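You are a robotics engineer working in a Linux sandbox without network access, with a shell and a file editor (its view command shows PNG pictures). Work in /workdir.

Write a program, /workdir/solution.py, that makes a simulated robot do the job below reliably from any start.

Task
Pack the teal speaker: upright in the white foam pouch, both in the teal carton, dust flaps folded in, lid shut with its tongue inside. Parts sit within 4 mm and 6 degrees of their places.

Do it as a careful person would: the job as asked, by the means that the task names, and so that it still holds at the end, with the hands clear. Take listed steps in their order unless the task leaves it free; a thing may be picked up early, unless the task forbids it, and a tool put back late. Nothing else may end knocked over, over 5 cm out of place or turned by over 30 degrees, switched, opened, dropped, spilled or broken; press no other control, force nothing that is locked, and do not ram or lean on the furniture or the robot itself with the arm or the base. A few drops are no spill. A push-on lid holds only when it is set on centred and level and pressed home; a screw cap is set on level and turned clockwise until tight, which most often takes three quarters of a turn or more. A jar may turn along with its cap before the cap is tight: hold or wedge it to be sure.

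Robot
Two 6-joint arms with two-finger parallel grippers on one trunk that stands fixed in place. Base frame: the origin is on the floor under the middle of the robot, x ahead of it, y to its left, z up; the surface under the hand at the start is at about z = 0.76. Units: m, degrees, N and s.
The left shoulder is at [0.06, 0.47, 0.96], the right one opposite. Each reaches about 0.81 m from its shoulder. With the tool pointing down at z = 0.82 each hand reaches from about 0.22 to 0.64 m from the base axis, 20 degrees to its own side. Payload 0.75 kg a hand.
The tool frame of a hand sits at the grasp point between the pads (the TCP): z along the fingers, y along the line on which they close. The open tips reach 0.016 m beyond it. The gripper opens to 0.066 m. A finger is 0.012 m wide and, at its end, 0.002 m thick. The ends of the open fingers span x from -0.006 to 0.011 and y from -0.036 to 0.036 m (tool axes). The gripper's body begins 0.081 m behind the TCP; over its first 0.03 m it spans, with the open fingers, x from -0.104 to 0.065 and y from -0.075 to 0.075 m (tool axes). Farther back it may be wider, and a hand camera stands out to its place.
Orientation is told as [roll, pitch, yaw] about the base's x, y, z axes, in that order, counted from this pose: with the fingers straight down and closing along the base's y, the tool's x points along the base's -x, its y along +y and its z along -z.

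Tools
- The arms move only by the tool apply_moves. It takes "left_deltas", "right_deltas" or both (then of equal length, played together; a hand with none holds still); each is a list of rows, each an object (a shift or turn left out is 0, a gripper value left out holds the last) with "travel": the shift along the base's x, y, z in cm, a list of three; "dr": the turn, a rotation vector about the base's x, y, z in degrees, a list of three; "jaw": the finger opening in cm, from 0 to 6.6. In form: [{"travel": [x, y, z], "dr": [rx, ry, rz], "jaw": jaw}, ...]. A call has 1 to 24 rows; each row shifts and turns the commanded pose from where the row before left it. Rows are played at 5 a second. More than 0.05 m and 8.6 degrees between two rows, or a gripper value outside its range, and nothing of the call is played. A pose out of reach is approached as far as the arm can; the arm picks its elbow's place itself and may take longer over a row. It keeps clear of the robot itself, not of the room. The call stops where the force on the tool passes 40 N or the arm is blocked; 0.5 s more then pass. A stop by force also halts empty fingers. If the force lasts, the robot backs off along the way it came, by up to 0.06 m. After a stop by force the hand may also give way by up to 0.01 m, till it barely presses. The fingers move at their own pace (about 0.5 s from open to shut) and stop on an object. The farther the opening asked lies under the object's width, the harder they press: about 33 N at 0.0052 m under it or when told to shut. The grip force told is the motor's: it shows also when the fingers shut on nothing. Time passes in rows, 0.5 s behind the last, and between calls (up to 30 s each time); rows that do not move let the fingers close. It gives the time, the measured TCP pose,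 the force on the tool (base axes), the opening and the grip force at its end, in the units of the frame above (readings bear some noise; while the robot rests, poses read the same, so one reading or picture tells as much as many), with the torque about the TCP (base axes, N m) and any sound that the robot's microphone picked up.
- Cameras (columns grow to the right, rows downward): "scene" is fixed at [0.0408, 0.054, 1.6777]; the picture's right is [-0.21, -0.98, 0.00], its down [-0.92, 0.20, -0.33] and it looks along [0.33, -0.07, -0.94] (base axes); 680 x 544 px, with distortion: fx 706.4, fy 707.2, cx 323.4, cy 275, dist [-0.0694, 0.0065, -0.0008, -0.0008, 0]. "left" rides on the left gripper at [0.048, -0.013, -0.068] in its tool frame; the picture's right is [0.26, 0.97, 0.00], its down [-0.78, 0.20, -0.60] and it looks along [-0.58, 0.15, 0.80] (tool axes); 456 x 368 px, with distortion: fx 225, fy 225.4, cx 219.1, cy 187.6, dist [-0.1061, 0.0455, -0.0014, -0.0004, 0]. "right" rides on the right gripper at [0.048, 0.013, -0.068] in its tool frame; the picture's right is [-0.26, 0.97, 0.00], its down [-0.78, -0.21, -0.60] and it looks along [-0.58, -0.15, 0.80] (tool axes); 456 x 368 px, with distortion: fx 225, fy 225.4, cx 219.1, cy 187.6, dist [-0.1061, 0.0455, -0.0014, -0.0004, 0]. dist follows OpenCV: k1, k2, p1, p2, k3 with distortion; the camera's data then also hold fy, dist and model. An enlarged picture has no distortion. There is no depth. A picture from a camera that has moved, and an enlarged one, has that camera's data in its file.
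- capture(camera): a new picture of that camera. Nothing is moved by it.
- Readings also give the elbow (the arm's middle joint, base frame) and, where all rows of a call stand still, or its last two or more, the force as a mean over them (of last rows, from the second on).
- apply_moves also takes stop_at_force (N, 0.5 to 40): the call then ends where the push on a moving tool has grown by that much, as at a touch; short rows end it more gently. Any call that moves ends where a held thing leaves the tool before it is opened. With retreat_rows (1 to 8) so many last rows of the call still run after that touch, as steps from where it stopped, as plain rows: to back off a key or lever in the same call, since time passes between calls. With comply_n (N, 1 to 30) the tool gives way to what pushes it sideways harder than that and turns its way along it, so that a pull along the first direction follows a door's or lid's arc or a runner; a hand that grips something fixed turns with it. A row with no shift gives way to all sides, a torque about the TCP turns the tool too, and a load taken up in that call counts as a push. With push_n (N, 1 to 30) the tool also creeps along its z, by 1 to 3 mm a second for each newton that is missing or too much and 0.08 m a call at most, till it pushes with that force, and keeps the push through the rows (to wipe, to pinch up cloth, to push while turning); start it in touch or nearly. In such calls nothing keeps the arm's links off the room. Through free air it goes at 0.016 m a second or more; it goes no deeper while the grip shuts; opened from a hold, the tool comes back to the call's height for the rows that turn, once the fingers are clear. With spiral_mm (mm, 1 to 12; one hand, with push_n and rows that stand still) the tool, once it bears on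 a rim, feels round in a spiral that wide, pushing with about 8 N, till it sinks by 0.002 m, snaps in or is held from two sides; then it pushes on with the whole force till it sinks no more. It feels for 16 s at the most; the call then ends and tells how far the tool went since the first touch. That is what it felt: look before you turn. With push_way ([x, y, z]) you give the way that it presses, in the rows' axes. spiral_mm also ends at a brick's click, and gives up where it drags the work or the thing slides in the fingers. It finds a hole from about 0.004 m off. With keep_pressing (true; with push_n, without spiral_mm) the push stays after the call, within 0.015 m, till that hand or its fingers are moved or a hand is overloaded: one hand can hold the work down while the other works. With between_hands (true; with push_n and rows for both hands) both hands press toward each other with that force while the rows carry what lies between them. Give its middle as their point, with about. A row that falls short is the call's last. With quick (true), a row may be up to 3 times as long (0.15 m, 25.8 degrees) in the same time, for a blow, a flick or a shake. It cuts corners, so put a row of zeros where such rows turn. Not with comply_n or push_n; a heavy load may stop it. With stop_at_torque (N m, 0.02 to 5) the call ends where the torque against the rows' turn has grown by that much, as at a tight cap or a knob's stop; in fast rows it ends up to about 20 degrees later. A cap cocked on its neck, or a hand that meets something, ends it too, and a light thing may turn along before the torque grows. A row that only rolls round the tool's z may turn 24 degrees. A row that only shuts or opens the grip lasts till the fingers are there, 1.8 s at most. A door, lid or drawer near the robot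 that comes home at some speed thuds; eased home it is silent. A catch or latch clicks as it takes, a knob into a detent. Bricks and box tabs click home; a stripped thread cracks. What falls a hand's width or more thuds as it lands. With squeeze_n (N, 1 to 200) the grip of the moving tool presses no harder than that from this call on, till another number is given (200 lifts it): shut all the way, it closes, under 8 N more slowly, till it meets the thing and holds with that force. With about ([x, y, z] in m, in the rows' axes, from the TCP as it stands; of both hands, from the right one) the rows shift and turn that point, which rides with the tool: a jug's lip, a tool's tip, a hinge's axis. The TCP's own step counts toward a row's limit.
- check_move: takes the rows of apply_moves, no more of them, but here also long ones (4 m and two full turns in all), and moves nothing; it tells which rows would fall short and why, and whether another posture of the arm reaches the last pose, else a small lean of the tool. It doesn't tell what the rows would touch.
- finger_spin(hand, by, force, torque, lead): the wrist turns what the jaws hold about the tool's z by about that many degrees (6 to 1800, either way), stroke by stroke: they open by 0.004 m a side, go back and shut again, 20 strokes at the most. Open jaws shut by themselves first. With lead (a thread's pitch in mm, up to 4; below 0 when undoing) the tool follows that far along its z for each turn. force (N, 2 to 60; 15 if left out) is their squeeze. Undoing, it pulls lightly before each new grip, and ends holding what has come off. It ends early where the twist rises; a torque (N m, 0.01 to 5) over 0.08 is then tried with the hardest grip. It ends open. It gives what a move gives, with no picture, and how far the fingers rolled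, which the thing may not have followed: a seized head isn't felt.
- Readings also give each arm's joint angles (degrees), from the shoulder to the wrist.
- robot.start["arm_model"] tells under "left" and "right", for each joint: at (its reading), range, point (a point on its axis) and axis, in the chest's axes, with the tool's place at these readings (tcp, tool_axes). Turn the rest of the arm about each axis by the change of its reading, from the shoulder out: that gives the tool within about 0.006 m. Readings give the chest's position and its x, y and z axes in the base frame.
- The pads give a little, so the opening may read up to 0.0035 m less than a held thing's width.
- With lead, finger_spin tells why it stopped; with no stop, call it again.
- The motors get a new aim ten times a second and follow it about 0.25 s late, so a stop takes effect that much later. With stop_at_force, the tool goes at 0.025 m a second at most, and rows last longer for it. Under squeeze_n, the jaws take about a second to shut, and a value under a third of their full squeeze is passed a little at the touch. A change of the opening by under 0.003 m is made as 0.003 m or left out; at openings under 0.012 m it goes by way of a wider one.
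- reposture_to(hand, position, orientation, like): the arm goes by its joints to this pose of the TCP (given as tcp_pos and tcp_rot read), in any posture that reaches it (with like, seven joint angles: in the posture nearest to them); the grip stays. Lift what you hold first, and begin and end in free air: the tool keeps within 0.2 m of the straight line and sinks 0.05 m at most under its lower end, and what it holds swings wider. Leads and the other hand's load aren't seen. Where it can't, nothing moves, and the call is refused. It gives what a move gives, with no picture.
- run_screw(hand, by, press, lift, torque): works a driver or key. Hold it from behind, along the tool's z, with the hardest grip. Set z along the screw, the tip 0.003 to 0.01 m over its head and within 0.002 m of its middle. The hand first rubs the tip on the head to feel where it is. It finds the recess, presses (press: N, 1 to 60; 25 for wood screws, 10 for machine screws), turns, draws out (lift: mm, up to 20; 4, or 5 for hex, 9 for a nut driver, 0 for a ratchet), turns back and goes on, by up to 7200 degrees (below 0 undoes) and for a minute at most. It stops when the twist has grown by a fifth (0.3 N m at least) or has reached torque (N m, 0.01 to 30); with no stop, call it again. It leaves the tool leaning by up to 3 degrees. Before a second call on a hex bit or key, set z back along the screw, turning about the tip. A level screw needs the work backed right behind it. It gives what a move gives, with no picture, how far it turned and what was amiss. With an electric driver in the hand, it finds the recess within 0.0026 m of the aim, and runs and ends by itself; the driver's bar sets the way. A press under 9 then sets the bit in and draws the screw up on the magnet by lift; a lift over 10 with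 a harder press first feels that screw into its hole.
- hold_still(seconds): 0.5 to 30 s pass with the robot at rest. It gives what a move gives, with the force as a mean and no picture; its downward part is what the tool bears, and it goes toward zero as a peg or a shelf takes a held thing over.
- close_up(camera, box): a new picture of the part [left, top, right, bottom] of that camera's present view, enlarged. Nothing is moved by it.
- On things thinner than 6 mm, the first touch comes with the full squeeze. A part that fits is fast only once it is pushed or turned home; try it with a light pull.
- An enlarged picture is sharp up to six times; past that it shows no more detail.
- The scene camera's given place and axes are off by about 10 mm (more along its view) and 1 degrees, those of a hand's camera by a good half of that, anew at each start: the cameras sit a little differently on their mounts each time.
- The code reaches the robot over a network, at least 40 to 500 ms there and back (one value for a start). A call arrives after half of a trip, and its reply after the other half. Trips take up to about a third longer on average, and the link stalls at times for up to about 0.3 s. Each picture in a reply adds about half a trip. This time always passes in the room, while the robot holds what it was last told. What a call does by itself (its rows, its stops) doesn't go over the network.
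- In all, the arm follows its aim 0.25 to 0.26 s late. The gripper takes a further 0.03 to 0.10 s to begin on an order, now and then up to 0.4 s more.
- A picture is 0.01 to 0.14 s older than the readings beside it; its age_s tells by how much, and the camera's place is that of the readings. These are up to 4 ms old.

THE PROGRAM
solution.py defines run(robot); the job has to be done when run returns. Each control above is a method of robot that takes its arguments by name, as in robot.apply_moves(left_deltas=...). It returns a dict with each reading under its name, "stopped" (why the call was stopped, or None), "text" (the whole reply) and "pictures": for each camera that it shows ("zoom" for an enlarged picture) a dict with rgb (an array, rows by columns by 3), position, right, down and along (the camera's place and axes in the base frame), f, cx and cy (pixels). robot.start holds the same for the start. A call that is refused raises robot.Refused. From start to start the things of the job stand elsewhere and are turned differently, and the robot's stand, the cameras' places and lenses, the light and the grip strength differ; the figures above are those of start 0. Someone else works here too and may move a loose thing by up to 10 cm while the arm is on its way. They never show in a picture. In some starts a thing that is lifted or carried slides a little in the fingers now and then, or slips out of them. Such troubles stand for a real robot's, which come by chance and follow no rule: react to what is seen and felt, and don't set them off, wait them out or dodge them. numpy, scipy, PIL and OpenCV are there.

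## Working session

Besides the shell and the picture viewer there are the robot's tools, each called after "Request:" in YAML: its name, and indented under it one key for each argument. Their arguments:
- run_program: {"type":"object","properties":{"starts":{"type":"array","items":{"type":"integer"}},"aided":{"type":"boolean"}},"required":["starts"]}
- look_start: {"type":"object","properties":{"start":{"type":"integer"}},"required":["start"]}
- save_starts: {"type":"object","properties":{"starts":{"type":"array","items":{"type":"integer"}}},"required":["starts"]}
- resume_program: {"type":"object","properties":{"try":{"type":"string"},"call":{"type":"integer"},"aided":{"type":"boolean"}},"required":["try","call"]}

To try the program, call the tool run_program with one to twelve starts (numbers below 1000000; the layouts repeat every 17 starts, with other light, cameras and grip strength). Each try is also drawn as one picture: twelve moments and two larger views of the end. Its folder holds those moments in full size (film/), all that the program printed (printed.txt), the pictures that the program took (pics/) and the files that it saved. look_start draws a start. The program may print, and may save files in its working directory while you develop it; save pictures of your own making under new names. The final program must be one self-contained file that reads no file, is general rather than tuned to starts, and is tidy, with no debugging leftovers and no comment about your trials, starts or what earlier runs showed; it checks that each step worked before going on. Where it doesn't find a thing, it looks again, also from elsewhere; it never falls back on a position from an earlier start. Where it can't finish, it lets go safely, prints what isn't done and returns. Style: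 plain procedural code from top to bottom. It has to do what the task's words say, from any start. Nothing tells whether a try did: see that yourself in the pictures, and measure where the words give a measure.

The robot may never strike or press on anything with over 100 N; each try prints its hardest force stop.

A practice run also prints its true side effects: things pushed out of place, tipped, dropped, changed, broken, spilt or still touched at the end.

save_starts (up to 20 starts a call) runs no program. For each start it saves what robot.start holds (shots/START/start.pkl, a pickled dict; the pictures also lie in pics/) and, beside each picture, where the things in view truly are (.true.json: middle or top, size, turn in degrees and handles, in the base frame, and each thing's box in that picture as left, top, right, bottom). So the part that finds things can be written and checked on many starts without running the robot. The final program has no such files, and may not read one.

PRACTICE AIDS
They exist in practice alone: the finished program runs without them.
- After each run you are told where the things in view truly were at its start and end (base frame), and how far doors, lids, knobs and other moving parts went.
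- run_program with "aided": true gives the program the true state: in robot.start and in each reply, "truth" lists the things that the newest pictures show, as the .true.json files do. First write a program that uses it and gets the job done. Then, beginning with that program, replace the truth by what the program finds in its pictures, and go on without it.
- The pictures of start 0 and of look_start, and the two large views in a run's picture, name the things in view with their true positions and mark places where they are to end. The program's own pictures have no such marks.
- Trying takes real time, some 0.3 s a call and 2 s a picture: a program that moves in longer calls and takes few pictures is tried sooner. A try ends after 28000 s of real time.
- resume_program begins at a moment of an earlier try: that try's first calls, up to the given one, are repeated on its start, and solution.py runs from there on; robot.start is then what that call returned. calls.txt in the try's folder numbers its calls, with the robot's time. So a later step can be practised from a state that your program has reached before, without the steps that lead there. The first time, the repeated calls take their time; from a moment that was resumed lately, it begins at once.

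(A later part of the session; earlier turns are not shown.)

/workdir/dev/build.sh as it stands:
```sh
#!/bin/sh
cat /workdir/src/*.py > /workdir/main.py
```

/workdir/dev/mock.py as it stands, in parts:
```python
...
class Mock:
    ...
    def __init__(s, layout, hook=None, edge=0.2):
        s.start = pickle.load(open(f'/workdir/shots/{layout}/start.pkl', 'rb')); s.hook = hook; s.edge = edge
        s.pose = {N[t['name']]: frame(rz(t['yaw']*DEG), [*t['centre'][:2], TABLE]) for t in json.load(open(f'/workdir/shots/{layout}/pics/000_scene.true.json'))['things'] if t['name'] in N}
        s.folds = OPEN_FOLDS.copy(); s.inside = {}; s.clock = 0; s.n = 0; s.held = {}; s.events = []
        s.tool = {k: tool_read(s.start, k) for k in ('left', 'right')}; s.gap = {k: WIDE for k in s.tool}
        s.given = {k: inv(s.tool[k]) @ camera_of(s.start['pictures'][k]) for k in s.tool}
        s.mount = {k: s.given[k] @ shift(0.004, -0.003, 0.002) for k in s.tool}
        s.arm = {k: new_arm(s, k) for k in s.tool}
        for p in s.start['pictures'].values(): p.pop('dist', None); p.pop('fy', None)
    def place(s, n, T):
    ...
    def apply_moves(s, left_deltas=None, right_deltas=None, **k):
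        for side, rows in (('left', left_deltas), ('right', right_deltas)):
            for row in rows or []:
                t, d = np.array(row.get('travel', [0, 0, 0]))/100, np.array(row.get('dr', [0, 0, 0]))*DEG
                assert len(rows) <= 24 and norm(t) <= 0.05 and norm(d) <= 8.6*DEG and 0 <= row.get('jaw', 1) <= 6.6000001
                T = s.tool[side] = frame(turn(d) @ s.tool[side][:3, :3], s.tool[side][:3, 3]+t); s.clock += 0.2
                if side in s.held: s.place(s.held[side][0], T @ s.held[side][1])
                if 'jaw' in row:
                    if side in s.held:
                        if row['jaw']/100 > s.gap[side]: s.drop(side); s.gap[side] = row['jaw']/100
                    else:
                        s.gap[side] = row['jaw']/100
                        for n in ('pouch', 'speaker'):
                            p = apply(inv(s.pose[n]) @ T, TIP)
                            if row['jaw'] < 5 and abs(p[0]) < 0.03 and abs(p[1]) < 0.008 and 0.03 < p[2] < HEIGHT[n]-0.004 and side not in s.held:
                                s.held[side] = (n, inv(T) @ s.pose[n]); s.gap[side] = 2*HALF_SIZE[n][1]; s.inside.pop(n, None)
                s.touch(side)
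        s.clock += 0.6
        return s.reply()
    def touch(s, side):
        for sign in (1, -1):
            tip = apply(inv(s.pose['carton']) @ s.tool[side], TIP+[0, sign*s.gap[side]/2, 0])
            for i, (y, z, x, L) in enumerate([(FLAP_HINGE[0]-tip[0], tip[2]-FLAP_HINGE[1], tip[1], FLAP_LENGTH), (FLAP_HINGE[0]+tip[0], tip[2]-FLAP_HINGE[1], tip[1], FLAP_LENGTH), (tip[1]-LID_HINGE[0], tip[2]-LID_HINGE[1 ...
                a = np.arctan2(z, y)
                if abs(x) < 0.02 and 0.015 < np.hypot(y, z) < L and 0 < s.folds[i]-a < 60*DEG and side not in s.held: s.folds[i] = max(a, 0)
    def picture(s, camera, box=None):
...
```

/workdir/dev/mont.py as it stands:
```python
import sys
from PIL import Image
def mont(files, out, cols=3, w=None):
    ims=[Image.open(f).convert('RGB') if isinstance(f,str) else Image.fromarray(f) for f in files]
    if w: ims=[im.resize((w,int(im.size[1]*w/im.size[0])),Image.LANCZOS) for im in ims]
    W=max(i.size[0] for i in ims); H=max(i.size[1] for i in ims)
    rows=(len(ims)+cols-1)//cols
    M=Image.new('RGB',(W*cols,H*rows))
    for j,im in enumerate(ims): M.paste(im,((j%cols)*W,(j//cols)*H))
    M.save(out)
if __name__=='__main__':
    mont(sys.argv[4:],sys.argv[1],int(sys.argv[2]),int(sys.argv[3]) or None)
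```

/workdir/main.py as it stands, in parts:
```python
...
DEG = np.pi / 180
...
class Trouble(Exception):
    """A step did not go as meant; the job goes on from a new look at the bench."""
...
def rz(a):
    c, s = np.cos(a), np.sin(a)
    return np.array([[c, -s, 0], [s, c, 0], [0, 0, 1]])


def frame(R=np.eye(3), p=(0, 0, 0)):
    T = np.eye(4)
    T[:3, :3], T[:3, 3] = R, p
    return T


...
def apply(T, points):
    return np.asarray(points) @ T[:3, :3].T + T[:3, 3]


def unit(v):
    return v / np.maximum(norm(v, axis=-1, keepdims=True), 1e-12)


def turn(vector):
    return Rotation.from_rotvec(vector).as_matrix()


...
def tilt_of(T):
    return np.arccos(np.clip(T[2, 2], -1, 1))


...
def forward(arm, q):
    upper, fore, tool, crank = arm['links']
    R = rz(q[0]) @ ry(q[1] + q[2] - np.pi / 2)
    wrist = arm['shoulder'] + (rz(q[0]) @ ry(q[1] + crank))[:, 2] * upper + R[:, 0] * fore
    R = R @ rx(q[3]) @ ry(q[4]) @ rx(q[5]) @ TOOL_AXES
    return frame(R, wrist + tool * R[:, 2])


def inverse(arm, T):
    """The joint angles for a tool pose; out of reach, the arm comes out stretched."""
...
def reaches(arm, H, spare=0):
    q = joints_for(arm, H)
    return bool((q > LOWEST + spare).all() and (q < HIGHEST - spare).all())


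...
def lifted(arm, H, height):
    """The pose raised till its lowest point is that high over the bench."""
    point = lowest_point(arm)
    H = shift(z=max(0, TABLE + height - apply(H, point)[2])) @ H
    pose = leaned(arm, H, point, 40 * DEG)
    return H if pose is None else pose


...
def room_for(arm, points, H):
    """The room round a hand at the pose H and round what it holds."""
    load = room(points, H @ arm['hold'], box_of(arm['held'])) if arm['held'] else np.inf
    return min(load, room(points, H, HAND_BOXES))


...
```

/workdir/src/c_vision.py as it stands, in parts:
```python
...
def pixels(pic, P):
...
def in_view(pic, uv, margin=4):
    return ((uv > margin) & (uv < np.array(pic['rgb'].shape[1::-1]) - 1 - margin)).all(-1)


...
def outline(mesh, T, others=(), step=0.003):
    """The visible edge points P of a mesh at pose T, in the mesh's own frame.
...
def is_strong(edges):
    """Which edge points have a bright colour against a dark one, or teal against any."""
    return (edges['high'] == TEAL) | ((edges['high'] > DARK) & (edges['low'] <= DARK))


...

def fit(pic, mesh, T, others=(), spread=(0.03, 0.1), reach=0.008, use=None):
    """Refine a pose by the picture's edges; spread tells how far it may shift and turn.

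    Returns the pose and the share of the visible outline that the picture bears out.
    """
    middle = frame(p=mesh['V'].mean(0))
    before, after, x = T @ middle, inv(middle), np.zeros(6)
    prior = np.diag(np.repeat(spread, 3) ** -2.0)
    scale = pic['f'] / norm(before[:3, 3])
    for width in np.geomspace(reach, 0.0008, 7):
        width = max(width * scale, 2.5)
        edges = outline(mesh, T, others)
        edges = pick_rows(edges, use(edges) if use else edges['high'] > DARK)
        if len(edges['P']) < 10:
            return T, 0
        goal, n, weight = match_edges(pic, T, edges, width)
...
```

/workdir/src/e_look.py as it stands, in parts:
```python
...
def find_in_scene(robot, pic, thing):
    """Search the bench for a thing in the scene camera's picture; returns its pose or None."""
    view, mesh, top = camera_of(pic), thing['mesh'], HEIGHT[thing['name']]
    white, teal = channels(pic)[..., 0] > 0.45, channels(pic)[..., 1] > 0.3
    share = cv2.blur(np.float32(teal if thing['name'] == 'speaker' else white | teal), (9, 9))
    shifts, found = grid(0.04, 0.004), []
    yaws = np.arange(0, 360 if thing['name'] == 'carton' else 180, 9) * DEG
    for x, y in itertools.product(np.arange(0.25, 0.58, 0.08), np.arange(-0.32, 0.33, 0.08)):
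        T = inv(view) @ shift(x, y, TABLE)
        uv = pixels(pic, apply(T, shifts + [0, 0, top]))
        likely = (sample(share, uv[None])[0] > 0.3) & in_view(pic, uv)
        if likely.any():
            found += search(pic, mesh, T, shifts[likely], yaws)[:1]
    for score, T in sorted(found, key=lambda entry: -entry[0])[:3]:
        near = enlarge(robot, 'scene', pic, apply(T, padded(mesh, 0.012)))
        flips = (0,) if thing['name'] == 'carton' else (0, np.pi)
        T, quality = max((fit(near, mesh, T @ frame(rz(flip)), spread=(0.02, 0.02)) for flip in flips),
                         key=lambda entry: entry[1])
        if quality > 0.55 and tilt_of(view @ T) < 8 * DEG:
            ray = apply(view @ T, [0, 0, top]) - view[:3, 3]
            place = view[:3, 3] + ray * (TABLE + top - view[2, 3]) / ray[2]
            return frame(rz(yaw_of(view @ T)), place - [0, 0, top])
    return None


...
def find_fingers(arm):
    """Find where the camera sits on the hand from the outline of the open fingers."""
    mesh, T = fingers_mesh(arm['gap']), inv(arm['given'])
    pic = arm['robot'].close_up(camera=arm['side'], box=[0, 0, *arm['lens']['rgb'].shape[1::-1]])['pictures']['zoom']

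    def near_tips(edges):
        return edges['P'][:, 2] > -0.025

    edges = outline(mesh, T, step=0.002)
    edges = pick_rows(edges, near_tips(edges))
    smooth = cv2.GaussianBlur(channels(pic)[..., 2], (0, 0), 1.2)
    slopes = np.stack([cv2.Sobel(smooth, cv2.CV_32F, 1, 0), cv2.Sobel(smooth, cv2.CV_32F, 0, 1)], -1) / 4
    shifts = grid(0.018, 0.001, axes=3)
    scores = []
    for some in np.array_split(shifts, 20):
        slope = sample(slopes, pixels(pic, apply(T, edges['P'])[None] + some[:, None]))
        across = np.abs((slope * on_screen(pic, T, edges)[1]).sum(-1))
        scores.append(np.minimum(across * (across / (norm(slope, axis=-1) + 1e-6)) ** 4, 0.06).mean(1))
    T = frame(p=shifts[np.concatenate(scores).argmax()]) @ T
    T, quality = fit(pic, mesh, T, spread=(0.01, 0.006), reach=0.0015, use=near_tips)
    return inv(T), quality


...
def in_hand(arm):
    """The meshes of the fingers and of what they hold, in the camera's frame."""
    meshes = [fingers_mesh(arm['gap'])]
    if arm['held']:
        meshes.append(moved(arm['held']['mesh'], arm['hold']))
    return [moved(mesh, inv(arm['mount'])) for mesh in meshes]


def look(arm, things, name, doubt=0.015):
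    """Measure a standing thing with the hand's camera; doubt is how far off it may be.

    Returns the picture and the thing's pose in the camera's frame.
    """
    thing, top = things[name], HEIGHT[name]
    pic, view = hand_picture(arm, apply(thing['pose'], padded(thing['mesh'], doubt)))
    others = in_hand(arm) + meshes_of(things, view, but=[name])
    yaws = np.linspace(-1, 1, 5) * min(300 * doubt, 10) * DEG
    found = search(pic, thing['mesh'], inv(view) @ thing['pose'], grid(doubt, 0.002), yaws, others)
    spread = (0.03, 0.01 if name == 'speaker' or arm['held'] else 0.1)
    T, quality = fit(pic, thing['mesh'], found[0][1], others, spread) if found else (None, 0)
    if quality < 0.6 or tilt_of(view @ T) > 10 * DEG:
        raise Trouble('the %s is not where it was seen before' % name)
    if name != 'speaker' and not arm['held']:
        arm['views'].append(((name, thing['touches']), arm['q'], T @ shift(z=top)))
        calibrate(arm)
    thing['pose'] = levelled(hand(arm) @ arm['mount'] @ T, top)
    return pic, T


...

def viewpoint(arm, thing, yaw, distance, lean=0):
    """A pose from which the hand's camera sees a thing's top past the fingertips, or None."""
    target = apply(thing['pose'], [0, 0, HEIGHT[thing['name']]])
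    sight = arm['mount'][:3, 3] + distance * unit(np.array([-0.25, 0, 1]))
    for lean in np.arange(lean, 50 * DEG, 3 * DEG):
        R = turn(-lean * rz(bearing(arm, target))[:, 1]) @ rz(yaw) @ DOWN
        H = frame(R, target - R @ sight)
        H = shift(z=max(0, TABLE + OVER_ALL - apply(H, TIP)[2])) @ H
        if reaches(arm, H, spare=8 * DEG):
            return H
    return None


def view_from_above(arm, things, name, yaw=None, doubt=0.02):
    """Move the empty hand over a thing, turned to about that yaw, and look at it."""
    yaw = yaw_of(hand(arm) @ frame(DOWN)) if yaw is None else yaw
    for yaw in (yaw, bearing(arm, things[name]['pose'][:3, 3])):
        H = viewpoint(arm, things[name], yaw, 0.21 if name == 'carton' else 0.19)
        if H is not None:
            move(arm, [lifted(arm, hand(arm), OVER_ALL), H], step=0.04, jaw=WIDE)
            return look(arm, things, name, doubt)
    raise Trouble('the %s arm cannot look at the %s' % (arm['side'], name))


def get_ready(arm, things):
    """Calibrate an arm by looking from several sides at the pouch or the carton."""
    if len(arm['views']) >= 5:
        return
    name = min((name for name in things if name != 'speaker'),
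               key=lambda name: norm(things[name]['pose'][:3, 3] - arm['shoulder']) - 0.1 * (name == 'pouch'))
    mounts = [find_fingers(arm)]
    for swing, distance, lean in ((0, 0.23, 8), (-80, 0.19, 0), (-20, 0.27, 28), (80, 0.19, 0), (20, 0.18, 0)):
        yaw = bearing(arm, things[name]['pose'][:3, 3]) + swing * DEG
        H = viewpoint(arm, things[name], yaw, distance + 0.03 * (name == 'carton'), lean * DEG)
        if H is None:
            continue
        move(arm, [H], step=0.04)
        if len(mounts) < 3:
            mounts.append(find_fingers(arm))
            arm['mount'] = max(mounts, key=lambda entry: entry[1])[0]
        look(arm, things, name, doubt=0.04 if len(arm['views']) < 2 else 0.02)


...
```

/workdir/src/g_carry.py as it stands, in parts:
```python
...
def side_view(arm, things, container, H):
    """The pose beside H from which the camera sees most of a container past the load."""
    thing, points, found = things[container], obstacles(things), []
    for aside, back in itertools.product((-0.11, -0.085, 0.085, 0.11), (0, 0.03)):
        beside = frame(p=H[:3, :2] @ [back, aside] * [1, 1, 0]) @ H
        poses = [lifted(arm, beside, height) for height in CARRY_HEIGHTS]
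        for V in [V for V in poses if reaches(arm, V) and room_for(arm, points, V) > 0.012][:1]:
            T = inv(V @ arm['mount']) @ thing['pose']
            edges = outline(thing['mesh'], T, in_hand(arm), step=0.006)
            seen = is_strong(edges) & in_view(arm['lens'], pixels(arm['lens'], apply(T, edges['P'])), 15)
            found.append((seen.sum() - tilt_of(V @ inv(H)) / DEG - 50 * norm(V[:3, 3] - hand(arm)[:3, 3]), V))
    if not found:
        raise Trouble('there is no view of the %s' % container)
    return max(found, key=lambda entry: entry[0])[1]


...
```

```bash
cd /workdir; python3 - <<'EOF'
p='dev/mock.py'; s=open(p).read()
s=s.replace("        for p in s.start['pictures'].values()","        s.cmd = dict(s.tool); s.q = {k: a['q'].copy() for k, a in s.arm.items()}; s.rng = np.random.default_rng(layout)\n        for p in s.start['pictures'].values()")
s=s.replace("                T = s.tool[side] = frame(turn(d) @ s.tool[side][:3, :3], s.tool[side][:3, 3]+t); s.clock += 0.2\n",
"""                s.cmd[side] = frame(turn(d) @ s.cmd[side][:3, :3], s.cmd[side][:3, 3]+t); s.clock += 0.2
                qc = inverse(s.arm[side], s.cmd[side]); P = np.array([.27, .92, .2, .1, .25, .15])*DEG
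                if qc[2] < 13*DEG or (np.abs(qc[[3, 5]]) > 175*DEG).any(): s.events.append(f'limit {np.round(qc/DEG)}')
                s.q[side] = np.clip(s.q[side], qc-P, qc+P)+s.rng.normal(0, 0.03*DEG, 6); T = s.tool[side] = forward(s.arm[side], s.q[side])
""")
open(p,'w').write(s)
EOF
time python3 dev/mock.py 8; cut -c1-200 /tmp/mock/dbg.txt | tail -42
```

```text
speaker 1.0 [ -0.08   0.87   3.06   0.    -0.02 179.88]
[31]   lower [ 0.5 -0.2  0. ]
[34] checkpoint 34 car [420, 173, 818] -47 t0 pou [253, -2, 805] -90 t0 spe [395, -16, 802] -81 t0 t=43.6 real=7
[34] checkpoint 34 car [420, 173, 818] -47 t0 pou [253, -2, 805] -90 t0 spe [395, -16, 802] -81 t0 t=43.6 real=7
[34] == move speaker right pitch 10 pouch t=43.6 real=7
[36] look r speaker fit 17 q1.00 change [ 1.8  4.7 -0.5 -0. ] tilt [-0.1 -0.1] vs truth [ 0.1  0.2 -0.5]
[38] look r speaker fit 18 q1.00 change [ 0.  -0.1  0.3  0.1] tilt [-0.1 -0.1] vs truth [ 0.   0.1 -0.2]
[41]   settle 2 from [ 0.9 -0.9  1.7] to [-0.2  0.5 -0.4] [ 0.  -0.   0.1]
[42]   lower [-0.1  0.1  0.6]
[42]   settle 0 from [-0.1  0.1  0.6] to [-0.1  0.1  0.6] [ 0. -0. -0.]
[45] hold fit 19 q0.93 gap 0.052 change [ 0.2  0.2  0.3  0.   0.  -0.2] tips [-0.3 -1.1 72. ] pou [253, -2, 805] -90 t0 spe [395, -17, 826] -81 t0
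[47] look r pouch fit 20 q1.00 change [-0.3  1.4 -0.   0.2] tilt [-0. -0.] vs truth [-0. -0. -0.]
[49] hold fit 21 q1.00 gap 0.052 change [ 0. -0.  0.  0.  0. -0.] tips [-0.3 -1.1 72. ] pou [253, -2, 805] -90 t0 spe [253, -2, 909] -90 t0
[50]   settle 0 from [-0.2  0.1  1.5] to [-0.2  0.1  1.5] [ 0.   0.1 -0.1]
[51]   lower [-0.6  0.7  0.1]
[52]   lower [ 0.6 -0.   1. ]
[53]   settle 1 from [ 0.6 -0.   4.5] to [-0.8  0.4 -0.1] [-0.1 -0.  -0. ]
[58] look r pouch fit 22 q1.00 change [-0.1 -0.   0.   0. ] tilt [-0. -0.] vs truth [-0.  -0.1 -0. ]
[58] checkpoint 58 car [420, 173, 818] -47 t0 pou [253, -2, 805] -90 t0 spe [253, -2, 806] -90 t0 t=72.2 real=8
[58] checkpoint 58 car [420, 173, 818] -47 t0 pou [253, -2, 805] -90 t0 spe [253, -2, 806] -90 t0 t=72.2 real=8
[58] == move pouch left pitch 0 carton t=72.2 real=9
[60] fingers l q1.00 [ 4.   -3.13  2.28  0.    0.   -0.  ]
[62] fingers l q1.00 [ 4.02 -3.16  2.3  -0.   -0.    0.01]
[63] look l pouch fit 26 q1.00 change [-0.1 -0.1  0.   0. ] tilt [-0.  0.] vs truth [ 0.1 -0.1 -0. ]
[65] fingers l q1.00 [ 4.02 -3.2   2.47  0.    0.    0.03]
[66] look l pouch fit 28 q1.00 change [ 0.2  0.6  0.  -0.2] tilt [-0. -0.] vs truth [-0.5  0.1 -0. ]
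[68] look l pouch fit 29 q1.00 change [-0.1 -0.2 -0.1  0. ] tilt [0. 0.] vs truth [-0.3 -0.  -0.1]
[70] look l pouch fit 30 q1.00 change [ 0.1 -0.1  0.1  0.1] tilt [0. 0.] vs truth [-0.3  0.  -0.1]
[72] look l pouch fit 31 q1.00 change [ 0. -0.  0.  0.] tilt [ 0. -0.] vs truth [-0.2  0.1 -0. ]
[74] look l pouch fit 32 q0.95 change [ 0. -0. -0.  0.] tilt [-0.  0.] vs truth [-0.2  0.1 -0.1]
[76] look l pouch fit 33 q1.00 change [ 0.  -0.1  0.  -0. ] tilt [-0.  0.] vs truth [-0.1  0.1 -0.1]
[77]   settle 0 from [-0.2 -0.   1.8] to [-0.2 -0.   1.8] [0.  0.1 0.1]
[78]   lower [-0.4 -0.4 -0.2]
[78]   settle 0 from [-0.4 -0.4 -0.2] to [-0.4 -0.4 -0.2] [ 0. -0. -0.]
[81] hold fit 34 q1.00 gap 0.062 change [ 0.2 -0.4 -0.1 -0.1  0.1 -0. ] tips [-0.7  0.5 80.2] pou [253, -1, 829] -90 t0 spe [252, -1, 829] -90 t0
[84] look l carton fit 35 q0.99 change [ 4.6  1.8  0.  -0.1] tilt [-0.   0.1] vs truth [-0.2 -0.   0. ]
[86] hold fit 36 q0.93 gap 0.062 change [-0. -0. -0.  0.  0.  0.] tips [-0.7  0.5 80.2] pou [420, 174, 935] -47 t0 spe [420, 173, 936] -47 t0
[88]   settle 1 from [-0.2 -0.5  3.7] to [-0.6  0.   0.1] [0.1 0.1 0.1]
[89]   lower [ 0.1 -1.2  0.4]
[90]   lower [-0.   0.6 -0.5]
[91]   settle 1 from [-0.   0.6  3. ] to [0.6 0.1 0.3] [-0. -0. -0.]
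[96] FAIL look the carton is not where it was seen before fit 37 0.5905511811023622
[96] FAIL carry_next the carton is not where it was seen before fit 37 0.5905511811023622Traceback (most recent call last):
  File "/workdir/dev/mock.py", line 105, in <module>
    r = Mock(layout); m.run(dbg.Proxy(r)); print(layout, r.report())
                      ~~~~~^^^^^^^^^^^^^^
  File "/workdir/main.py", line 1042, in run
    carry_next(arms, things, area)
    ~~~~~~~~~~^^^^^^^^^^^^^^^^^^^^
  File "/workdir/dev/dbg.py", line 49, in g
    try: r = f(*a, **k)
             ~^^^^^^^^^
  File "/workdir/main.py", line 1033, in carry_next
    put_into(arm, things, goal)
    ~~~~~~~~^^^^^^^^^^^^^^^^^^^
  File "/workdir/main.py", line 1006, in put_into
    check_seat(arm, things, thing['name'], container)
    ~~~~~~~~~~^^^^^^^^^^^^^^^^^^^^^^^^^^^^^^^^^^^^^^^
  File "/workdir/main.py", line 1013, in check_seat
    pic, T = view_from_above(arm, things, container, doubt=0.015)
             ~~~~~~~~~~~~~~~^^^^^^^^^^^^^^^^^^^^^^^^^^^^^^^^^^^^^
  File "/workdir/main.py", line 716, in view_from_above
    return look(arm, things, name, doubt)
  File "/workdir/dev/dbg.py", line 49, in g
    try: r = f(*a, **k)
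             ~^^^^^^^^^
  File "/workdir/main.py", line 684, in look
    raise Trouble('the %s is not where it was seen before' % name)
main.Trouble: the carton is not where it was seen before

real	0m15.181s
user	0m15.792s
sys	0m0.425s
```

```bash
cd /tmp/mock; python3 /workdir/dev/mont.py /tmp/m.png 3 400 fit_035.jpg fit_036.jpg fit_037.jpg
```

```text
(no output)
```

View /tmp/m.png

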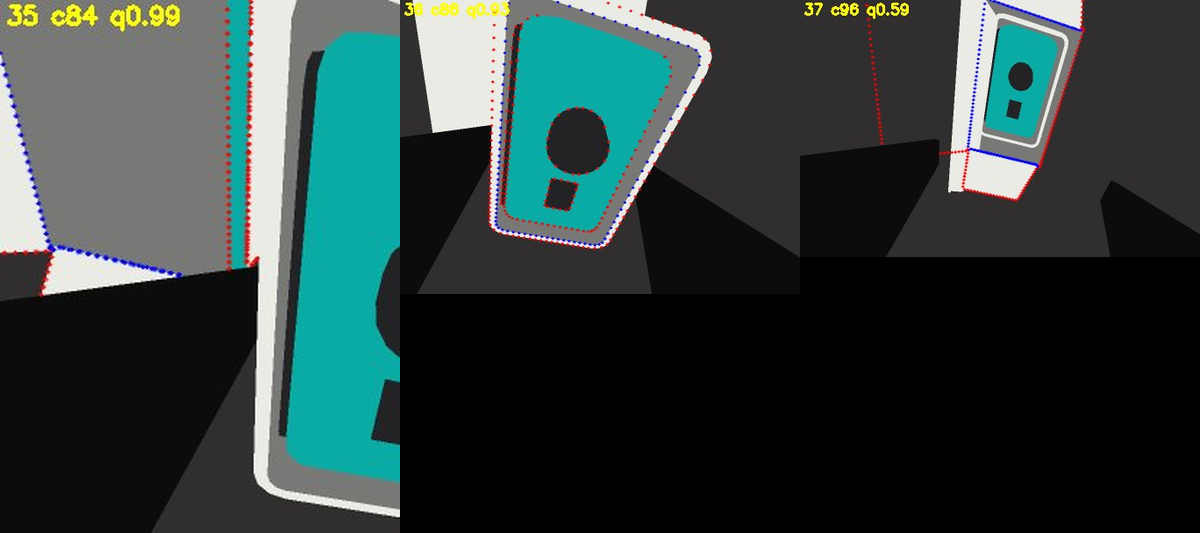

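```bash
cd /workdir; python3 - <<'EOF'
p='src/c_vision.py'; s=open(p).read()
s=s.replace("def fit(pic, mesh, T, others=(), spread=(0.03, 0.1), reach=0.008, use=None):","def fit(pic, mesh, T, others, spread, reach=0.008, use=None):")
s=s.replace("prior = np.diag(np.repeat(spread, 3) ** -2.0)","prior = np.diag(np.repeat(spread, 6 // len(spread)) ** -2.0)")
open(p,'w').write(s)
p='src/e_look.py'; s=open(p).read()
s=s.replace("fit(near, mesh, T @ frame(rz(flip)), spread=(0.02, 0.02))","fit(near, mesh, T @ frame(rz(flip)), (), (0.02, 0.02))")
s=s.replace("fit(pic, mesh, T, spread=(0.01, 0.006), reach=0.0015, use=near_tips)","fit(pic, mesh, T, (), (0.01, 0.006), 0.0015, near_tips)")
s=s.replace('''    spread = (0.03, 0.01 if name == 'speaker' or arm['held'] else 0.1)
''','''    free = name != 'speaker' and not arm['held']
    spread = (0.03, 0.1) if free else (0.03, 0.03, 0.001, 0.003, 0.003, 0.1)
''').replace("    if name != 'speaker' and not arm['held']:\n","    if free:\n")
s=s.replace('''    sight = arm['mount'][:3, 3] + distance * unit(np.array([-0.25, 0, 1]))
''','''    sight = distance * unit(np.array([-0.25, 0, 1])) + arm['mount'][:3, 3]
    sight += np.array([-0.03, 0, 0.04]) * (thing['name'] == 'carton')
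''').replace("0.21 if name == 'carton' else 0.19","0.19").replace("distance + 0.03 * (name == 'carton')","distance")
open(p,'w').write(s)
p='src/g_carry.py'; s=open(p).read()
a=s.index("    for aside, back in itertools.product((-0.11"); b=s.index("    if not found:\n        raise Trouble('there is no view")
s=s[:a]+'''    for aside, back, height in itertools.product((-0.115, -0.085, 0.085, 0.115), (-0.005, 0.025), (0.11, 0.15, 0.19)):
        V = lifted(arm, frame(p=H[:3, :2] @ [back, aside] * [1, 1, 0]) @ H, height)
        if reaches(arm, V) and room_for(arm, points, V) > 0.012:
            T = inv(V @ arm['mount']) @ thing['pose']
            edges = outline(thing['mesh'], T, in_hand(arm), step=0.005)
            seen = is_strong(edges) & in_view(arm['lens'], pixels(arm['lens'], apply(T, edges['P'])), 12)
            grasp = np.c_[edges['N'][:, :2], np.cross(edges['P'], edges['N'])[:, 2] / 0.03][seen]
            firmness = np.linalg.eigvalsh(grasp.T @ grasp)[0]
            found.append((np.sqrt(abs(firmness)) - tilt_of(V @ inv(H)) / (15 * DEG) - 8 * height, V))
'''+s[b:]
s=s.replace('"""The pose beside H from which the camera sees most of a container past the load."""','"""The pose beside H from which the camera best fixes a container\'s place, past the load."""').replace("grasp = np.c_","rows = np.c_").replace("grasp.T @ grasp","rows.T @ rows")
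open(p,'w').write(s)
p='dev/mock.py'; s=open(p).read()
s=s.replace("0 < s.folds[i]-a < 60*DEG","0 < s.folds[i]-a < 25*DEG and s.tool[side][2, 3] < 0.97")
open(p,'w').write(s)
EOF
sh dev/build.sh; (python3 dev/mock.py 8 1 2>&1 | tail -8); cd /tmp/mock;  grep -n "look . \(carton\|pouch\)" dbg.txt | cut -c1-150 | tail -30
```

```text
speaker 1.0 [ -0.12   0.25   2.98  -0.07   0.16 179.89]
pouch 0.9194630872483222 [   0.44   -0.19    1.25    0.07   -0.04 -180.  ]
8 t=126 calls=96 ['pouch falls -2 into None', 'speaker falls 18 into pouch', 'pouch falls 38 into carton'] spe [0.2, -0.4, 3.1, -0.1] pou [0.4, -0.2, 1.5, 0.0] folds [132. 132. 140. 100.]
speaker 1.0 [0.88 0.14 2.97 0.08 0.04 0.1 ]
pouch 0.8389261744966443 [ 0.3   0.86  1.18 -0.04  0.06  0.07]
1 t=109 calls=84 ['speaker falls 16 into pouch', 'pouch falls 38 into carton'] spe [1.0, 0.0, 3.1, 0.1] pou [0.4, 0.9, 1.5, 0.1] folds [132. 132. 140. 100.]
13:[19] look r pouch fit 12 q1.00 change [-0. -0. -0. -0.] tilt [-0. -0.] vs truth [-0. -0. -0.]
14:[21] look r pouch fit 13 q1.00 change [-0. -0.  0. -0.] tilt [ 0. -0.] vs truth [-0.  -0.1 -0. ]
15:[23] look r pouch fit 14 q1.00 change [ 0.  0. -0.  0.] tilt [-0. -0.] vs truth [-0.  -0.1 -0. ]
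31:[46] look r pouch fit 20 q1.00 change [-0.4  1.3 -0.1  0.2] tilt [-0. -0.] vs truth [ 0.  -0.1 -0.1]
37:[58] look r pouch fit 22 q1.00 change [ 0.1 -0.   0.   0. ] tilt [0. 0.] vs truth [ 0.  -0.1 -0. ]
43:[63] look l pouch fit 26 q1.00 change [-0.2 -0.1  0.   0. ] tilt [0. 0.] vs truth [ 0.2 -0.2 -0. ]
45:[66] look l pouch fit 28 q1.00 change [ 0.3  0.5  0.  -0.2] tilt [-0. -0.] vs truth [-0.3  0.1 -0. ]
46:[68] look l pouch fit 29 q0.99 change [ 0.  -0.2 -0.   0.1] tilt [0. 0.] vs truth [-0.2  0.1 -0.1]
47:[70] look l pouch fit 30 q1.00 change [ 0.1 -0.1 -0.   0.1] tilt [0. 0.] vs truth [-0.   0.2 -0.1]
48:[72] look l pouch fit 31 q1.00 change [ 0.1 -0.1 -0.   0. ] tilt [0.1 0.1] vs truth [ 0.1  0.3 -0.1]
49:[74] look l pouch fit 32 q1.00 change [0. 0. 0. 0.] tilt [-0.   0.1] vs truth [ 0.1  0.3 -0.1]
50:[76] look l pouch fit 33 q1.00 change [ 0.  0.  0. -0.] tilt [-0.  0.] vs truth [ 0.1  0.3 -0. ]
55:[84] look l carton fit 35 q0.98 change [4.5 2.1 0.2 0. ] tilt [-0.  0.] vs truth [-0.1  0.3  0.2]
61:[96] look l carton fit 37 q0.98 change [-0.   0.  -0.2 -0. ] tilt [-0.1  0. ] vs truth [-0.1  0.3 -0.1]
70:[106] look r pouch fit 46 q1.00 change [-0.6  5.4 -0.   0. ] tilt [-0. -0.] vs truth [ 0.  0. -0.]
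72:[109] look r pouch fit 48 q1.00 change [ 0.   0.3  0.  -0. ] tilt [-0. -0.] vs truth [-0.1 -0.2  0. ]
73:[111] look r pouch fit 49 q1.00 change [-0.  -0.2 -0.1 -0. ] tilt [-0. -0.] vs truth [ 0.  -0.1 -0.1]
74:[113] look r pouch fit 50 q1.00 change [ 0.  -0.   0.1  0. ] tilt [-0.  0.] vs truth [ 0.  -0.1 -0.1]
75:[115] look r pouch fit 51 q1.00 change [ 0. -0. -0.  0.] tilt [-0. -0.] vs truth [-0.  -0.1 -0.1]
82:[128] look r pouch fit 55 q1.00 change [-0.   0.1 -0.   0. ] tilt [0. 0.] vs truth [-0.  -0.1 -0.1]
88:[140] look r pouch fit 57 q1.00 change [ 0.  -0.1  0.1 -0. ] tilt [0. 0.] vs truth [-0.  -0.  -0.1]
94:[145] look l pouch fit 61 q1.00 change [-0.1  0.1  0.   0. ] tilt [-0.  0.] vs truth [ 0.1 -0.1 -0. ]
96:[148] look l pouch fit 63 q0.99 change [ 0.1  0.1 -0.  -0. ] tilt [-0. -0.] vs truth [-0.1 -0.2 -0. ]
97:[150] look l pouch fit 64 q1.00 change [-0.1 -0.1 -0.   0.1] tilt [ 0. -0.] vs truth [ 0.  -0.1 -0. ]
98:[152] look l pouch fit 65 q1.00 change [-0.1 -0.   0.1  0. ] tilt [-0. -0.] vs truth [ 0.1 -0.1  0. ]
99:[154] look l pouch fit 66 q0.96 change [-0.  0.  0. -0.] tilt [ 0. -0.] vs truth [ 0.1 -0.2  0.1]
100:[156] look l pouch fit 67 q0.95 change [-0.  -0.  -0.1 -0. ] tilt [0. 0.] vs truth [ 0.1 -0.2 -0.1]
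101:[158] look l pouch fit 68 q1.00 change [ 0.  -0.1  0.1  0. ] tilt [ 0. -0.] vs truth [ 0.1 -0.1  0.1]
106:[167] look l carton fit 70 q0.97 change [ 2.9  5.4 -0.1  0.1] tilt [0. 0.] vs truth [ 0.  -0.2 -0.1]
112:[180] look l carton fit 72 q0.99 change [-0.  -0.2 -0.  -0. ] tilt [-0.1  0.1] vs truth [ 0.   0.  -0.1]
```

Request:
run_program:
  starts: [8,1]
  aided: true

```text
start 8: the program crashed; ended at 56 s after 36 calls; force stops 0; side effects: pouch is still touched; picture: runs/011_start8/film.png
truly, at the start (base frame, m): teal carton middle [0.42, 0.173, 0.819], turned -47.0 degrees; white foam pouch middle [0.443, -0.155, 0.805], turned -137.0 degrees; teal speaker middle [0.395, -0.016, 0.808], turned -81.0 degrees; right teal dust flap middle [0.373, 0.221, 0.889], turned to 132.0 degrees (shut 0.0, open 90.0); tongue of the teal carton middle [0.362, 0.119, 0.926], turned to 100.0 degrees (shut 90.0, open 0.0); teal carton lid middle [0.376, 0.132, 0.899], turned to 140.1 degrees (shut 0.0, open 90.0); left teal dust flap middle [0.464, 0.122, 0.889], turned to 132.0 degrees (shut 0.0, open 90.0); right dust flap middle [0.621, 0.218, 0.894], turned to 90.0 degrees (shut 0.0, open 90.0); tuck flap middle [0.653, 0.162, 0.952], turned to 12.0 degrees (shut 90.0, open 0.0); left dust flap middle [0.623, 0.106, 0.894], turned to 90.0 degrees (shut 0.0, open 90.0); carton lid middle [0.655, 0.162, 0.911], turned to 90.0 degrees (shut 0.0, open 90.0); volume knob middle [0.554, 0.033, 0.85], turned to 60.0 degrees (shut 0.0, open 120.0); speaker carton middle [0.621, 0.162, 0.819], turned 91.0 degrees; power key middle [0.557, 0.006, 0.846], slid to -0.0 (shut 0.0, open 0.002); right dust flap middle [0.695, 0.225, 0.894], turned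 to 90.0 degrees (shut 0.0, open 90.0); portable speaker middle [0.555, 0.008, 0.802], turned -86.0 degrees
truly, at the end (base frame, m): teal carton middle [0.42, 0.173, 0.819], turned -47.0 degrees; white foam pouch middle [0.437, -0.154, 0.83], turned -137.0 degrees; teal speaker middle [0.395, -0.016, 0.808], turned -81.0 degrees; power key middle [0.562, -0.114, 0.846], slid to -0.0 (shut 0.0, open 0.002); volume knob middle [0.565, -0.207, 0.85], turned to 60.0 degrees (shut 0.0, open 120.0); volume knob middle [0.563, -0.087, 0.85], turned to 60.0 degrees (shut 0.0, open 120.0); portable speaker middle [0.56, -0.112, 0.802], turned -96.0 degrees; power key middle [0.567, -0.234, 0.846], slid to -0.0 (shut 0.0, open 0.002); portable speaker middle [0.565, -0.232, 0.802], turned -87.0 degrees; carrying strap middle [0.558, -0.036, 0.809], turned to -0.0 degrees (shut 0.0, open 180.0); power key middle [0.557, 0.006, 0.846], slid to -0.0 (shut 0.0, open 0.002); portable speaker middle [0.555, 0.008, 0.802], turned -86.0 degrees; volume knob middle [0.554, 0.033, 0.85], turned to 60.0 degrees (shut 0.0, open 120.0); left teal dust flap middle [0.464, 0.122, 0.889], turned to 132.0 degrees (shut 0.0, open 90.0); tongue of the teal carton middle [0.362, 0.119, 0.926], turned to 100.0 degrees (shut 90.0, open 0.0); teal carton lid middle [0.376, 0.132, 0.899], turned to 140.1 degrees (shut 0.0, open 90.0)
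truly, parts that move: right teal dust flap turns from 0 (shut) to 90 (open) degrees: 132 at the start, 132 to 132 on the way, 132 at the end; tongue of the teal carton turns from 90 (shut) to 0 (open) degrees: 100 at the start, 100 to 100 on the way, 100 at the end; teal carton lid turns from 0 (shut) to 90 (open) degrees: 140.1 at the start, 140.1 to 140.1 on the way, 140.1 at the end; left teal dust flap turns from 0 (shut) to 90 (open) degrees: 132 at the start, 132 to 132 on the way, 132 at the end; right dust flap turns from 0 (shut) to 90 (open) degrees: 90 at the start, 90 to 90 on the way, 90 at the end; tuck flap turns from 90 (shut) to 0 (open) degrees: 12 at the start, 12 to 12 on the way, 12 at the end; left dust flap turns from 0 (shut) to 90 (open) degrees: 90 at the start, 90 to 90 on the way, 90 at the end; carton lid turns from 0 (shut) to 90 (open) degrees: 90 at the start, 90 to 90 on the way, 90 at the end
Traceback (most recent call last):
  File "solution.py", line 4, in run
    m.run(Proxy(robot))
    ~~~~~^^^^^^^^^^^^^^
  File "/workdir/main.py", line 1045, in run
    carry_next(arms, things, area)
    ~~~~~~~~~~^^^^^^^^^^^^^^^^^^^^
  File "/workdir/dev/dbg.py", line 49, in g
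    try: r = f(*a, **k)
             ~^^^^^^^^^
  File "/workdir/main.py", line 1034, in carry_next
    pick(arm, things, name, hold)
    ~~~~^^^^^^^^^^^^^^^^^^^^^^^^^
  File "/workdir/main.py", line 943, in pick
    measure_hold(arm)
    ~~~~~~~~~~~~^^^^^
  File "/workdir/dev/dbg.py", line 49, in g
    try: r = f(*a, **k)
             ~^^^^^^^^^
  File "/workdir/main.py", line 921, in measure_hold
    raise Trouble('the %s has moved in the fingers' % thing['name'])
main.Trouble: the pouch has moved in the fingers

start 1: the program crashed; ended at 35 s after 21 calls; force stops 0; side effects: none; picture: runs/011_start1/film.png
truly, at the start (base frame, m): teal carton middle [0.46, 0.149, 0.819], turned -169.0 degrees; white foam pouch middle [0.416, -0.03, 0.805], turned 156.0 degrees; teal speaker middle [0.42, -0.175, 0.808], turned -88.0 degrees; volume knob middle [0.665, -0.207, 0.85], turned to 60.0 degrees (shut 0.0, open 120.0); power key middle [0.662, -0.114, 0.846], slid to -0.0 (shut 0.0, open 0.002); left teal dust flap middle [0.394, 0.138, 0.889], turned to 132.0 degrees (shut 0.0, open 90.0); power key middle [0.667, -0.234, 0.846], slid to -0.0 (shut 0.0, open 0.002); volume knob middle [0.663, -0.087, 0.85], turned to 60.0 degrees (shut 0.0, open 120.0); carrying strap middle [0.655, -0.156, 0.809], turned to -0.0 degrees (shut 0.0, open 180.0); portable speaker middle [0.66, -0.112, 0.802], turned -96.0 degrees; check scale middle [0.46, -0.43, 0.769], turned -90.0 degrees; portable speaker middle [0.665, -0.232, 0.802], turned -87.0 degrees; power key middle [0.657, 0.006, 0.846], slid to -0.0 (shut 0.0, open 0.002); volume knob middle [0.654, 0.033, 0.85], turned to 60.0 degrees (shut 0.0, open 120.0); check scale tare button middle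 [0.374, -0.485, 0.779], slid to -0.0 (shut 0.0, open 0.002); right teal dust flap middle [0.525, 0.165, 0.889], turned to 132.0 degrees (shut 0.0, open 90.0)
truly, at the end (base frame, m): teal carton middle [0.46, 0.149, 0.819], turned -169.0 degrees; white foam pouch middle [0.416, -0.03, 0.805], turned 156.0 degrees; teal speaker middle [0.42, -0.175, 0.808], turned -88.0 degrees; volume knob middle [0.665, -0.207, 0.85], turned to 60.0 degrees (shut 0.0, open 120.0); power key middle [0.667, -0.234, 0.846], slid to -0.0 (shut 0.0, open 0.002); power key middle [0.662, -0.114, 0.846], slid to -0.0 (shut 0.0, open 0.002); carrying strap middle [0.655, -0.156, 0.809], turned to -0.0 degrees (shut 0.0, open 180.0); check scale middle [0.46, -0.43, 0.769], turned -90.0 degrees; portable speaker middle [0.665, -0.232, 0.802], turned -87.0 degrees; volume knob middle [0.663, -0.087, 0.85], turned to 60.0 degrees (shut 0.0, open 120.0); carrying strap middle [0.667, -0.276, 0.809], turned to -0.0 degrees (shut 0.0, open 180.0); portable speaker middle [0.66, -0.112, 0.802], turned -96.0 degrees; tongue of the teal carton middle [0.444, 0.227, 0.926], turned to 100.0 degrees (shut 90.0, open 0.0); check scale tare button middle [0.374, -0.485, 0.779], slid to -0.0 (shut 0.0, open 0.002); power key middle [0.657, 0.006, 0.846], slid to -0.0 (shut 0.0, open 0.002); teal carton lid middle [0.448, 0.208, 0.899], turned to 140.1 degrees (shut 0.0, open 90.0)
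truly, parts that move: volume knob turns from 0 (shut) to 120 (open) degrees: 60 at the start, 60 to 60 on the way, 60 at the end; power key slides from 0 (shut) to 2 (open) mm: -0 at the start, -0 to -0 on the way, -0 at the end; left teal dust flap turns from 0 (shut) to 90 (open) degrees: 132 at the start, 132 to 132 on the way, 132 at the end; volume knob turns from 0 (shut) to 120 (open) degrees: 60 at the start, 60 to 60 on the way, 60 at the end; carrying strap turns from 0 (shut) to 180 (open) degrees: -0 at the start, -0 to -0 on the way, -0 at the end; volume knob turns from 0 (shut) to 120 (open) degrees: 60 at the start, 60 to 60 on the way, 60 at the end; check scale tare button slides from 0 (shut) to 2 (open) mm: -0 at the start, -0 to -0 on the way, -0 at the end; right teal dust flap turns from 0 (shut) to 90 (open) degrees: 132 at the start, 132 to 132 on the way, 132 at the end
Traceback (most recent call last):
  File "solution.py", line 4, in run
    m.run(Proxy(robot))
    ~~~~~^^^^^^^^^^^^^^
  File "/workdir/main.py", line 1045, in run
    carry_next(arms, things, area)
    ~~~~~~~~~~^^^^^^^^^^^^^^^^^^^^
  File "/workdir/dev/dbg.py", line 49, in g
    try: r = f(*a, **k)
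             ~^^^^^^^^^
  File "/workdir/main.py", line 1034, in carry_next
    pick(arm, things, name, hold)
    ~~~~^^^^^^^^^^^^^^^^^^^^^^^^^
  File "/workdir/main.py", line 932, in pick
    view_from_above(arm, things, name, yaw_of(thing['pose'] @ inv(hold) @ frame(DOWN)), doubt=0.03)
    ~~~~~~~~~~~~~~~^^^^^^^^^^^^^^^^^^^^^^^^^^^^^^^^^^^^^^^^^^^^^^^^^^^^^^^^^^^^^^^^^^^^^^^^^^^^^^^^
  File "/workdir/main.py", line 718, in view_from_above
    return look(arm, things, name, doubt)
  File "/workdir/dev/dbg.py", line 49, in g
    try: r = f(*a, **k)
             ~^^^^^^^^^
  File "/workdir/main.py", line 685, in look
    raise Trouble('the %s is not where it was seen before' % name)
main.Trouble: the speaker is not where it was seen before
```

```bash
cd /workdir; cut -c1-190 runs/011_start8/dbg.txt
```

```text
[4] scene speaker q0.94 [389. -23. -80.]
[5] scene pouch q1.00 [ 437. -161.   44.]
[6] scene carton q0.89 [412. 167. -47.]
[6] checkpoint 6 car [420, 173, 819] -47.0 t0 f+ 132.0 f- 132.0 lid 140.1 pou [443, -155, 805] -137.0 t0 spe [395, -16, 808] -81.0 t0 tongue 100.0 t=5.5 real=47
[6] == move pouch right pitch 0 [266.  -8.  90.] t=5.5 real=47
[7] fingers r q0.94 [-0.67  4.61 -6.72  0.07 -0.05 -0.01]
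[9] fingers r q0.87 [-0.42  4.25 -5.93  0.06  0.    0.07]
[10] look r pouch fit 7 q1.00 change [ 2.2  3.  -0.6 -5.6] tilt [-0.1 -0. ] vs truth [-6.2 -2.4 -0.6]
[12] fingers r q0.91 [-0.53  4.59 -6.59  0.05 -0.02  0.11]
[13] look r pouch fit 9 q1.00 change [-0.8  2.3  0.4  1. ] tilt [-0.1  0.1] vs truth [-8.3 -1.1 -0.2]
[15] look r pouch fit 10 q1.00 change [ 0.1  2.  -0.3  3.4] tilt [-0.1 -0.2] vs truth [-9.4  0.6 -0.4]
[17] look r pouch fit 11 q1.00 change [-1.   0.7 -0.2  0.5] tilt [-0.1  0. ] vs truth [-10.6   0.3  -0.6]
[19] look r pouch fit 12 q1.00 change [ 0.4 -0.2  0.3  0.1] tilt [ 0.  -0.2] vs truth [-10.2   0.5  -0.4]
[21] look r pouch fit 13 q1.00 change [-0.1 -0.3  0.6  0.1] tilt [-0.   0.1] vs truth [-10.1   0.2   0.2]
[23] look r pouch fit 14 q1.00 change [ 0.   1.6 -1.2  0.2] tilt [-0.3 -0.1] vs truth [-11.2   1.4  -1. ]
[30]   settle 6 from [-0.9 -0.   1.3] to [ 0.1 -0.   4. ] [ 0.3 -0.3 -0.4]
[31]   lower [ 2.3  1.1 -2.9]
[33]   settle 2 from [ 2.3  1.1 -2.9] to [ 0.7 -0.2 -1.1] [ 0.1 -0.6  0.1]
[36] FAIL measure_hold the pouch has moved in the fingers fit 15 0.38666666666666666
[36] FAIL carry_next the pouch has moved in the fingers fit 15 0.38666666666666666
```

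```bash
cd /workdir; cut -c1-190 runs/011_start1/dbg.txt | tail -14; cd runs; python3 ../dev/mont.py /tmp/m.png 3 400 011_start8/fit_013.jpg 011_start8/fit_014.jpg 011_start8/fit_015.jpg $(ls 011_start1/fit*.jpg | tail -3); ls -la --time-style=full-iso 011_start8/dbg.txt 011_start1/dbg.txt 011_start8/fit_000.jpg 011_start1/fit_000.jpg
```

```text
[5] scene pouch q1.00 [402. -70. 157.]
[6] scene carton q0.88 [ 440.  114. -167.]
[6] checkpoint 6 car [460, 149, 819] -169.0 t0 f+ 132.0 f- 132.0 lid 140.1 pou [416, -30, 805] 156.0 t0 spe [420, -175, 808] -88.0 t0 tongue 100.0 t=5.0 real=44
[6] == move speaker right pitch 0 pouch t=5.0 real=44
[7] fingers r q1.00 [-0.25 -4.68 -1.66  0.07 -0.06  0.17]
[9] fingers r q0.93 [-0.41 -4.58 -1.91  0.04 -0.01  0.16]
[10] look r pouch fit 7 q0.99 change [  5.9 -41.2   0.1   2. ] tilt [-0.  0.] vs truth [-3.7  0.6  0.1]
[12] fingers r q0.82 [-2.25 -6.16  5.78  0.02  0.01 -0.03]
[13] look r pouch fit 9 q1.00 change [-5.5 -0.9 -0.  -2. ] tilt [0.7 0. ] vs truth [ 1.8 -0.5  0.1]
[15] look r pouch fit 10 q1.00 change [-1.3 -1.1 -0.9 -1.5] tilt [-0.1 -0.1] vs truth [ 3.4 -0.1 -0.8]
[17] look r pouch fit 11 q1.00 change [-0.1 -0.3  0.4  0.4] tilt [0.4 0.1] vs truth [ 3.7  0.2 -0.4]
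[19] look r pouch fit 12 q1.00 change [ 0.1  0.1  0.3 -0.1] tilt [-0. -0.] vs truth [ 3.6  0.1 -0.1]
[21] FAIL look the speaker is not where it was seen before fit 13 0.37404580152671757
[21] FAIL carry_next the speaker is not where it was seen before fit 13 0.37404580152671757
-rw-r--r-- 1 agent agent  1203 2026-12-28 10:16:40.519967096 +0000 011_start1/dbg.txt
-rw-r--r-- 1 agent agent 38824 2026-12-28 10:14:51.435962495 +0000 011_start1/fit_000.jpg
-rw-r--r-- 1 agent agent  1601 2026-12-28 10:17:37.749124758 +0000 011_start8/dbg.txt
-rw-r--r-- 1 agent agent 38586 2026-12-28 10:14:48.879962387 +0000 011_start8/fit_000.jpg
```

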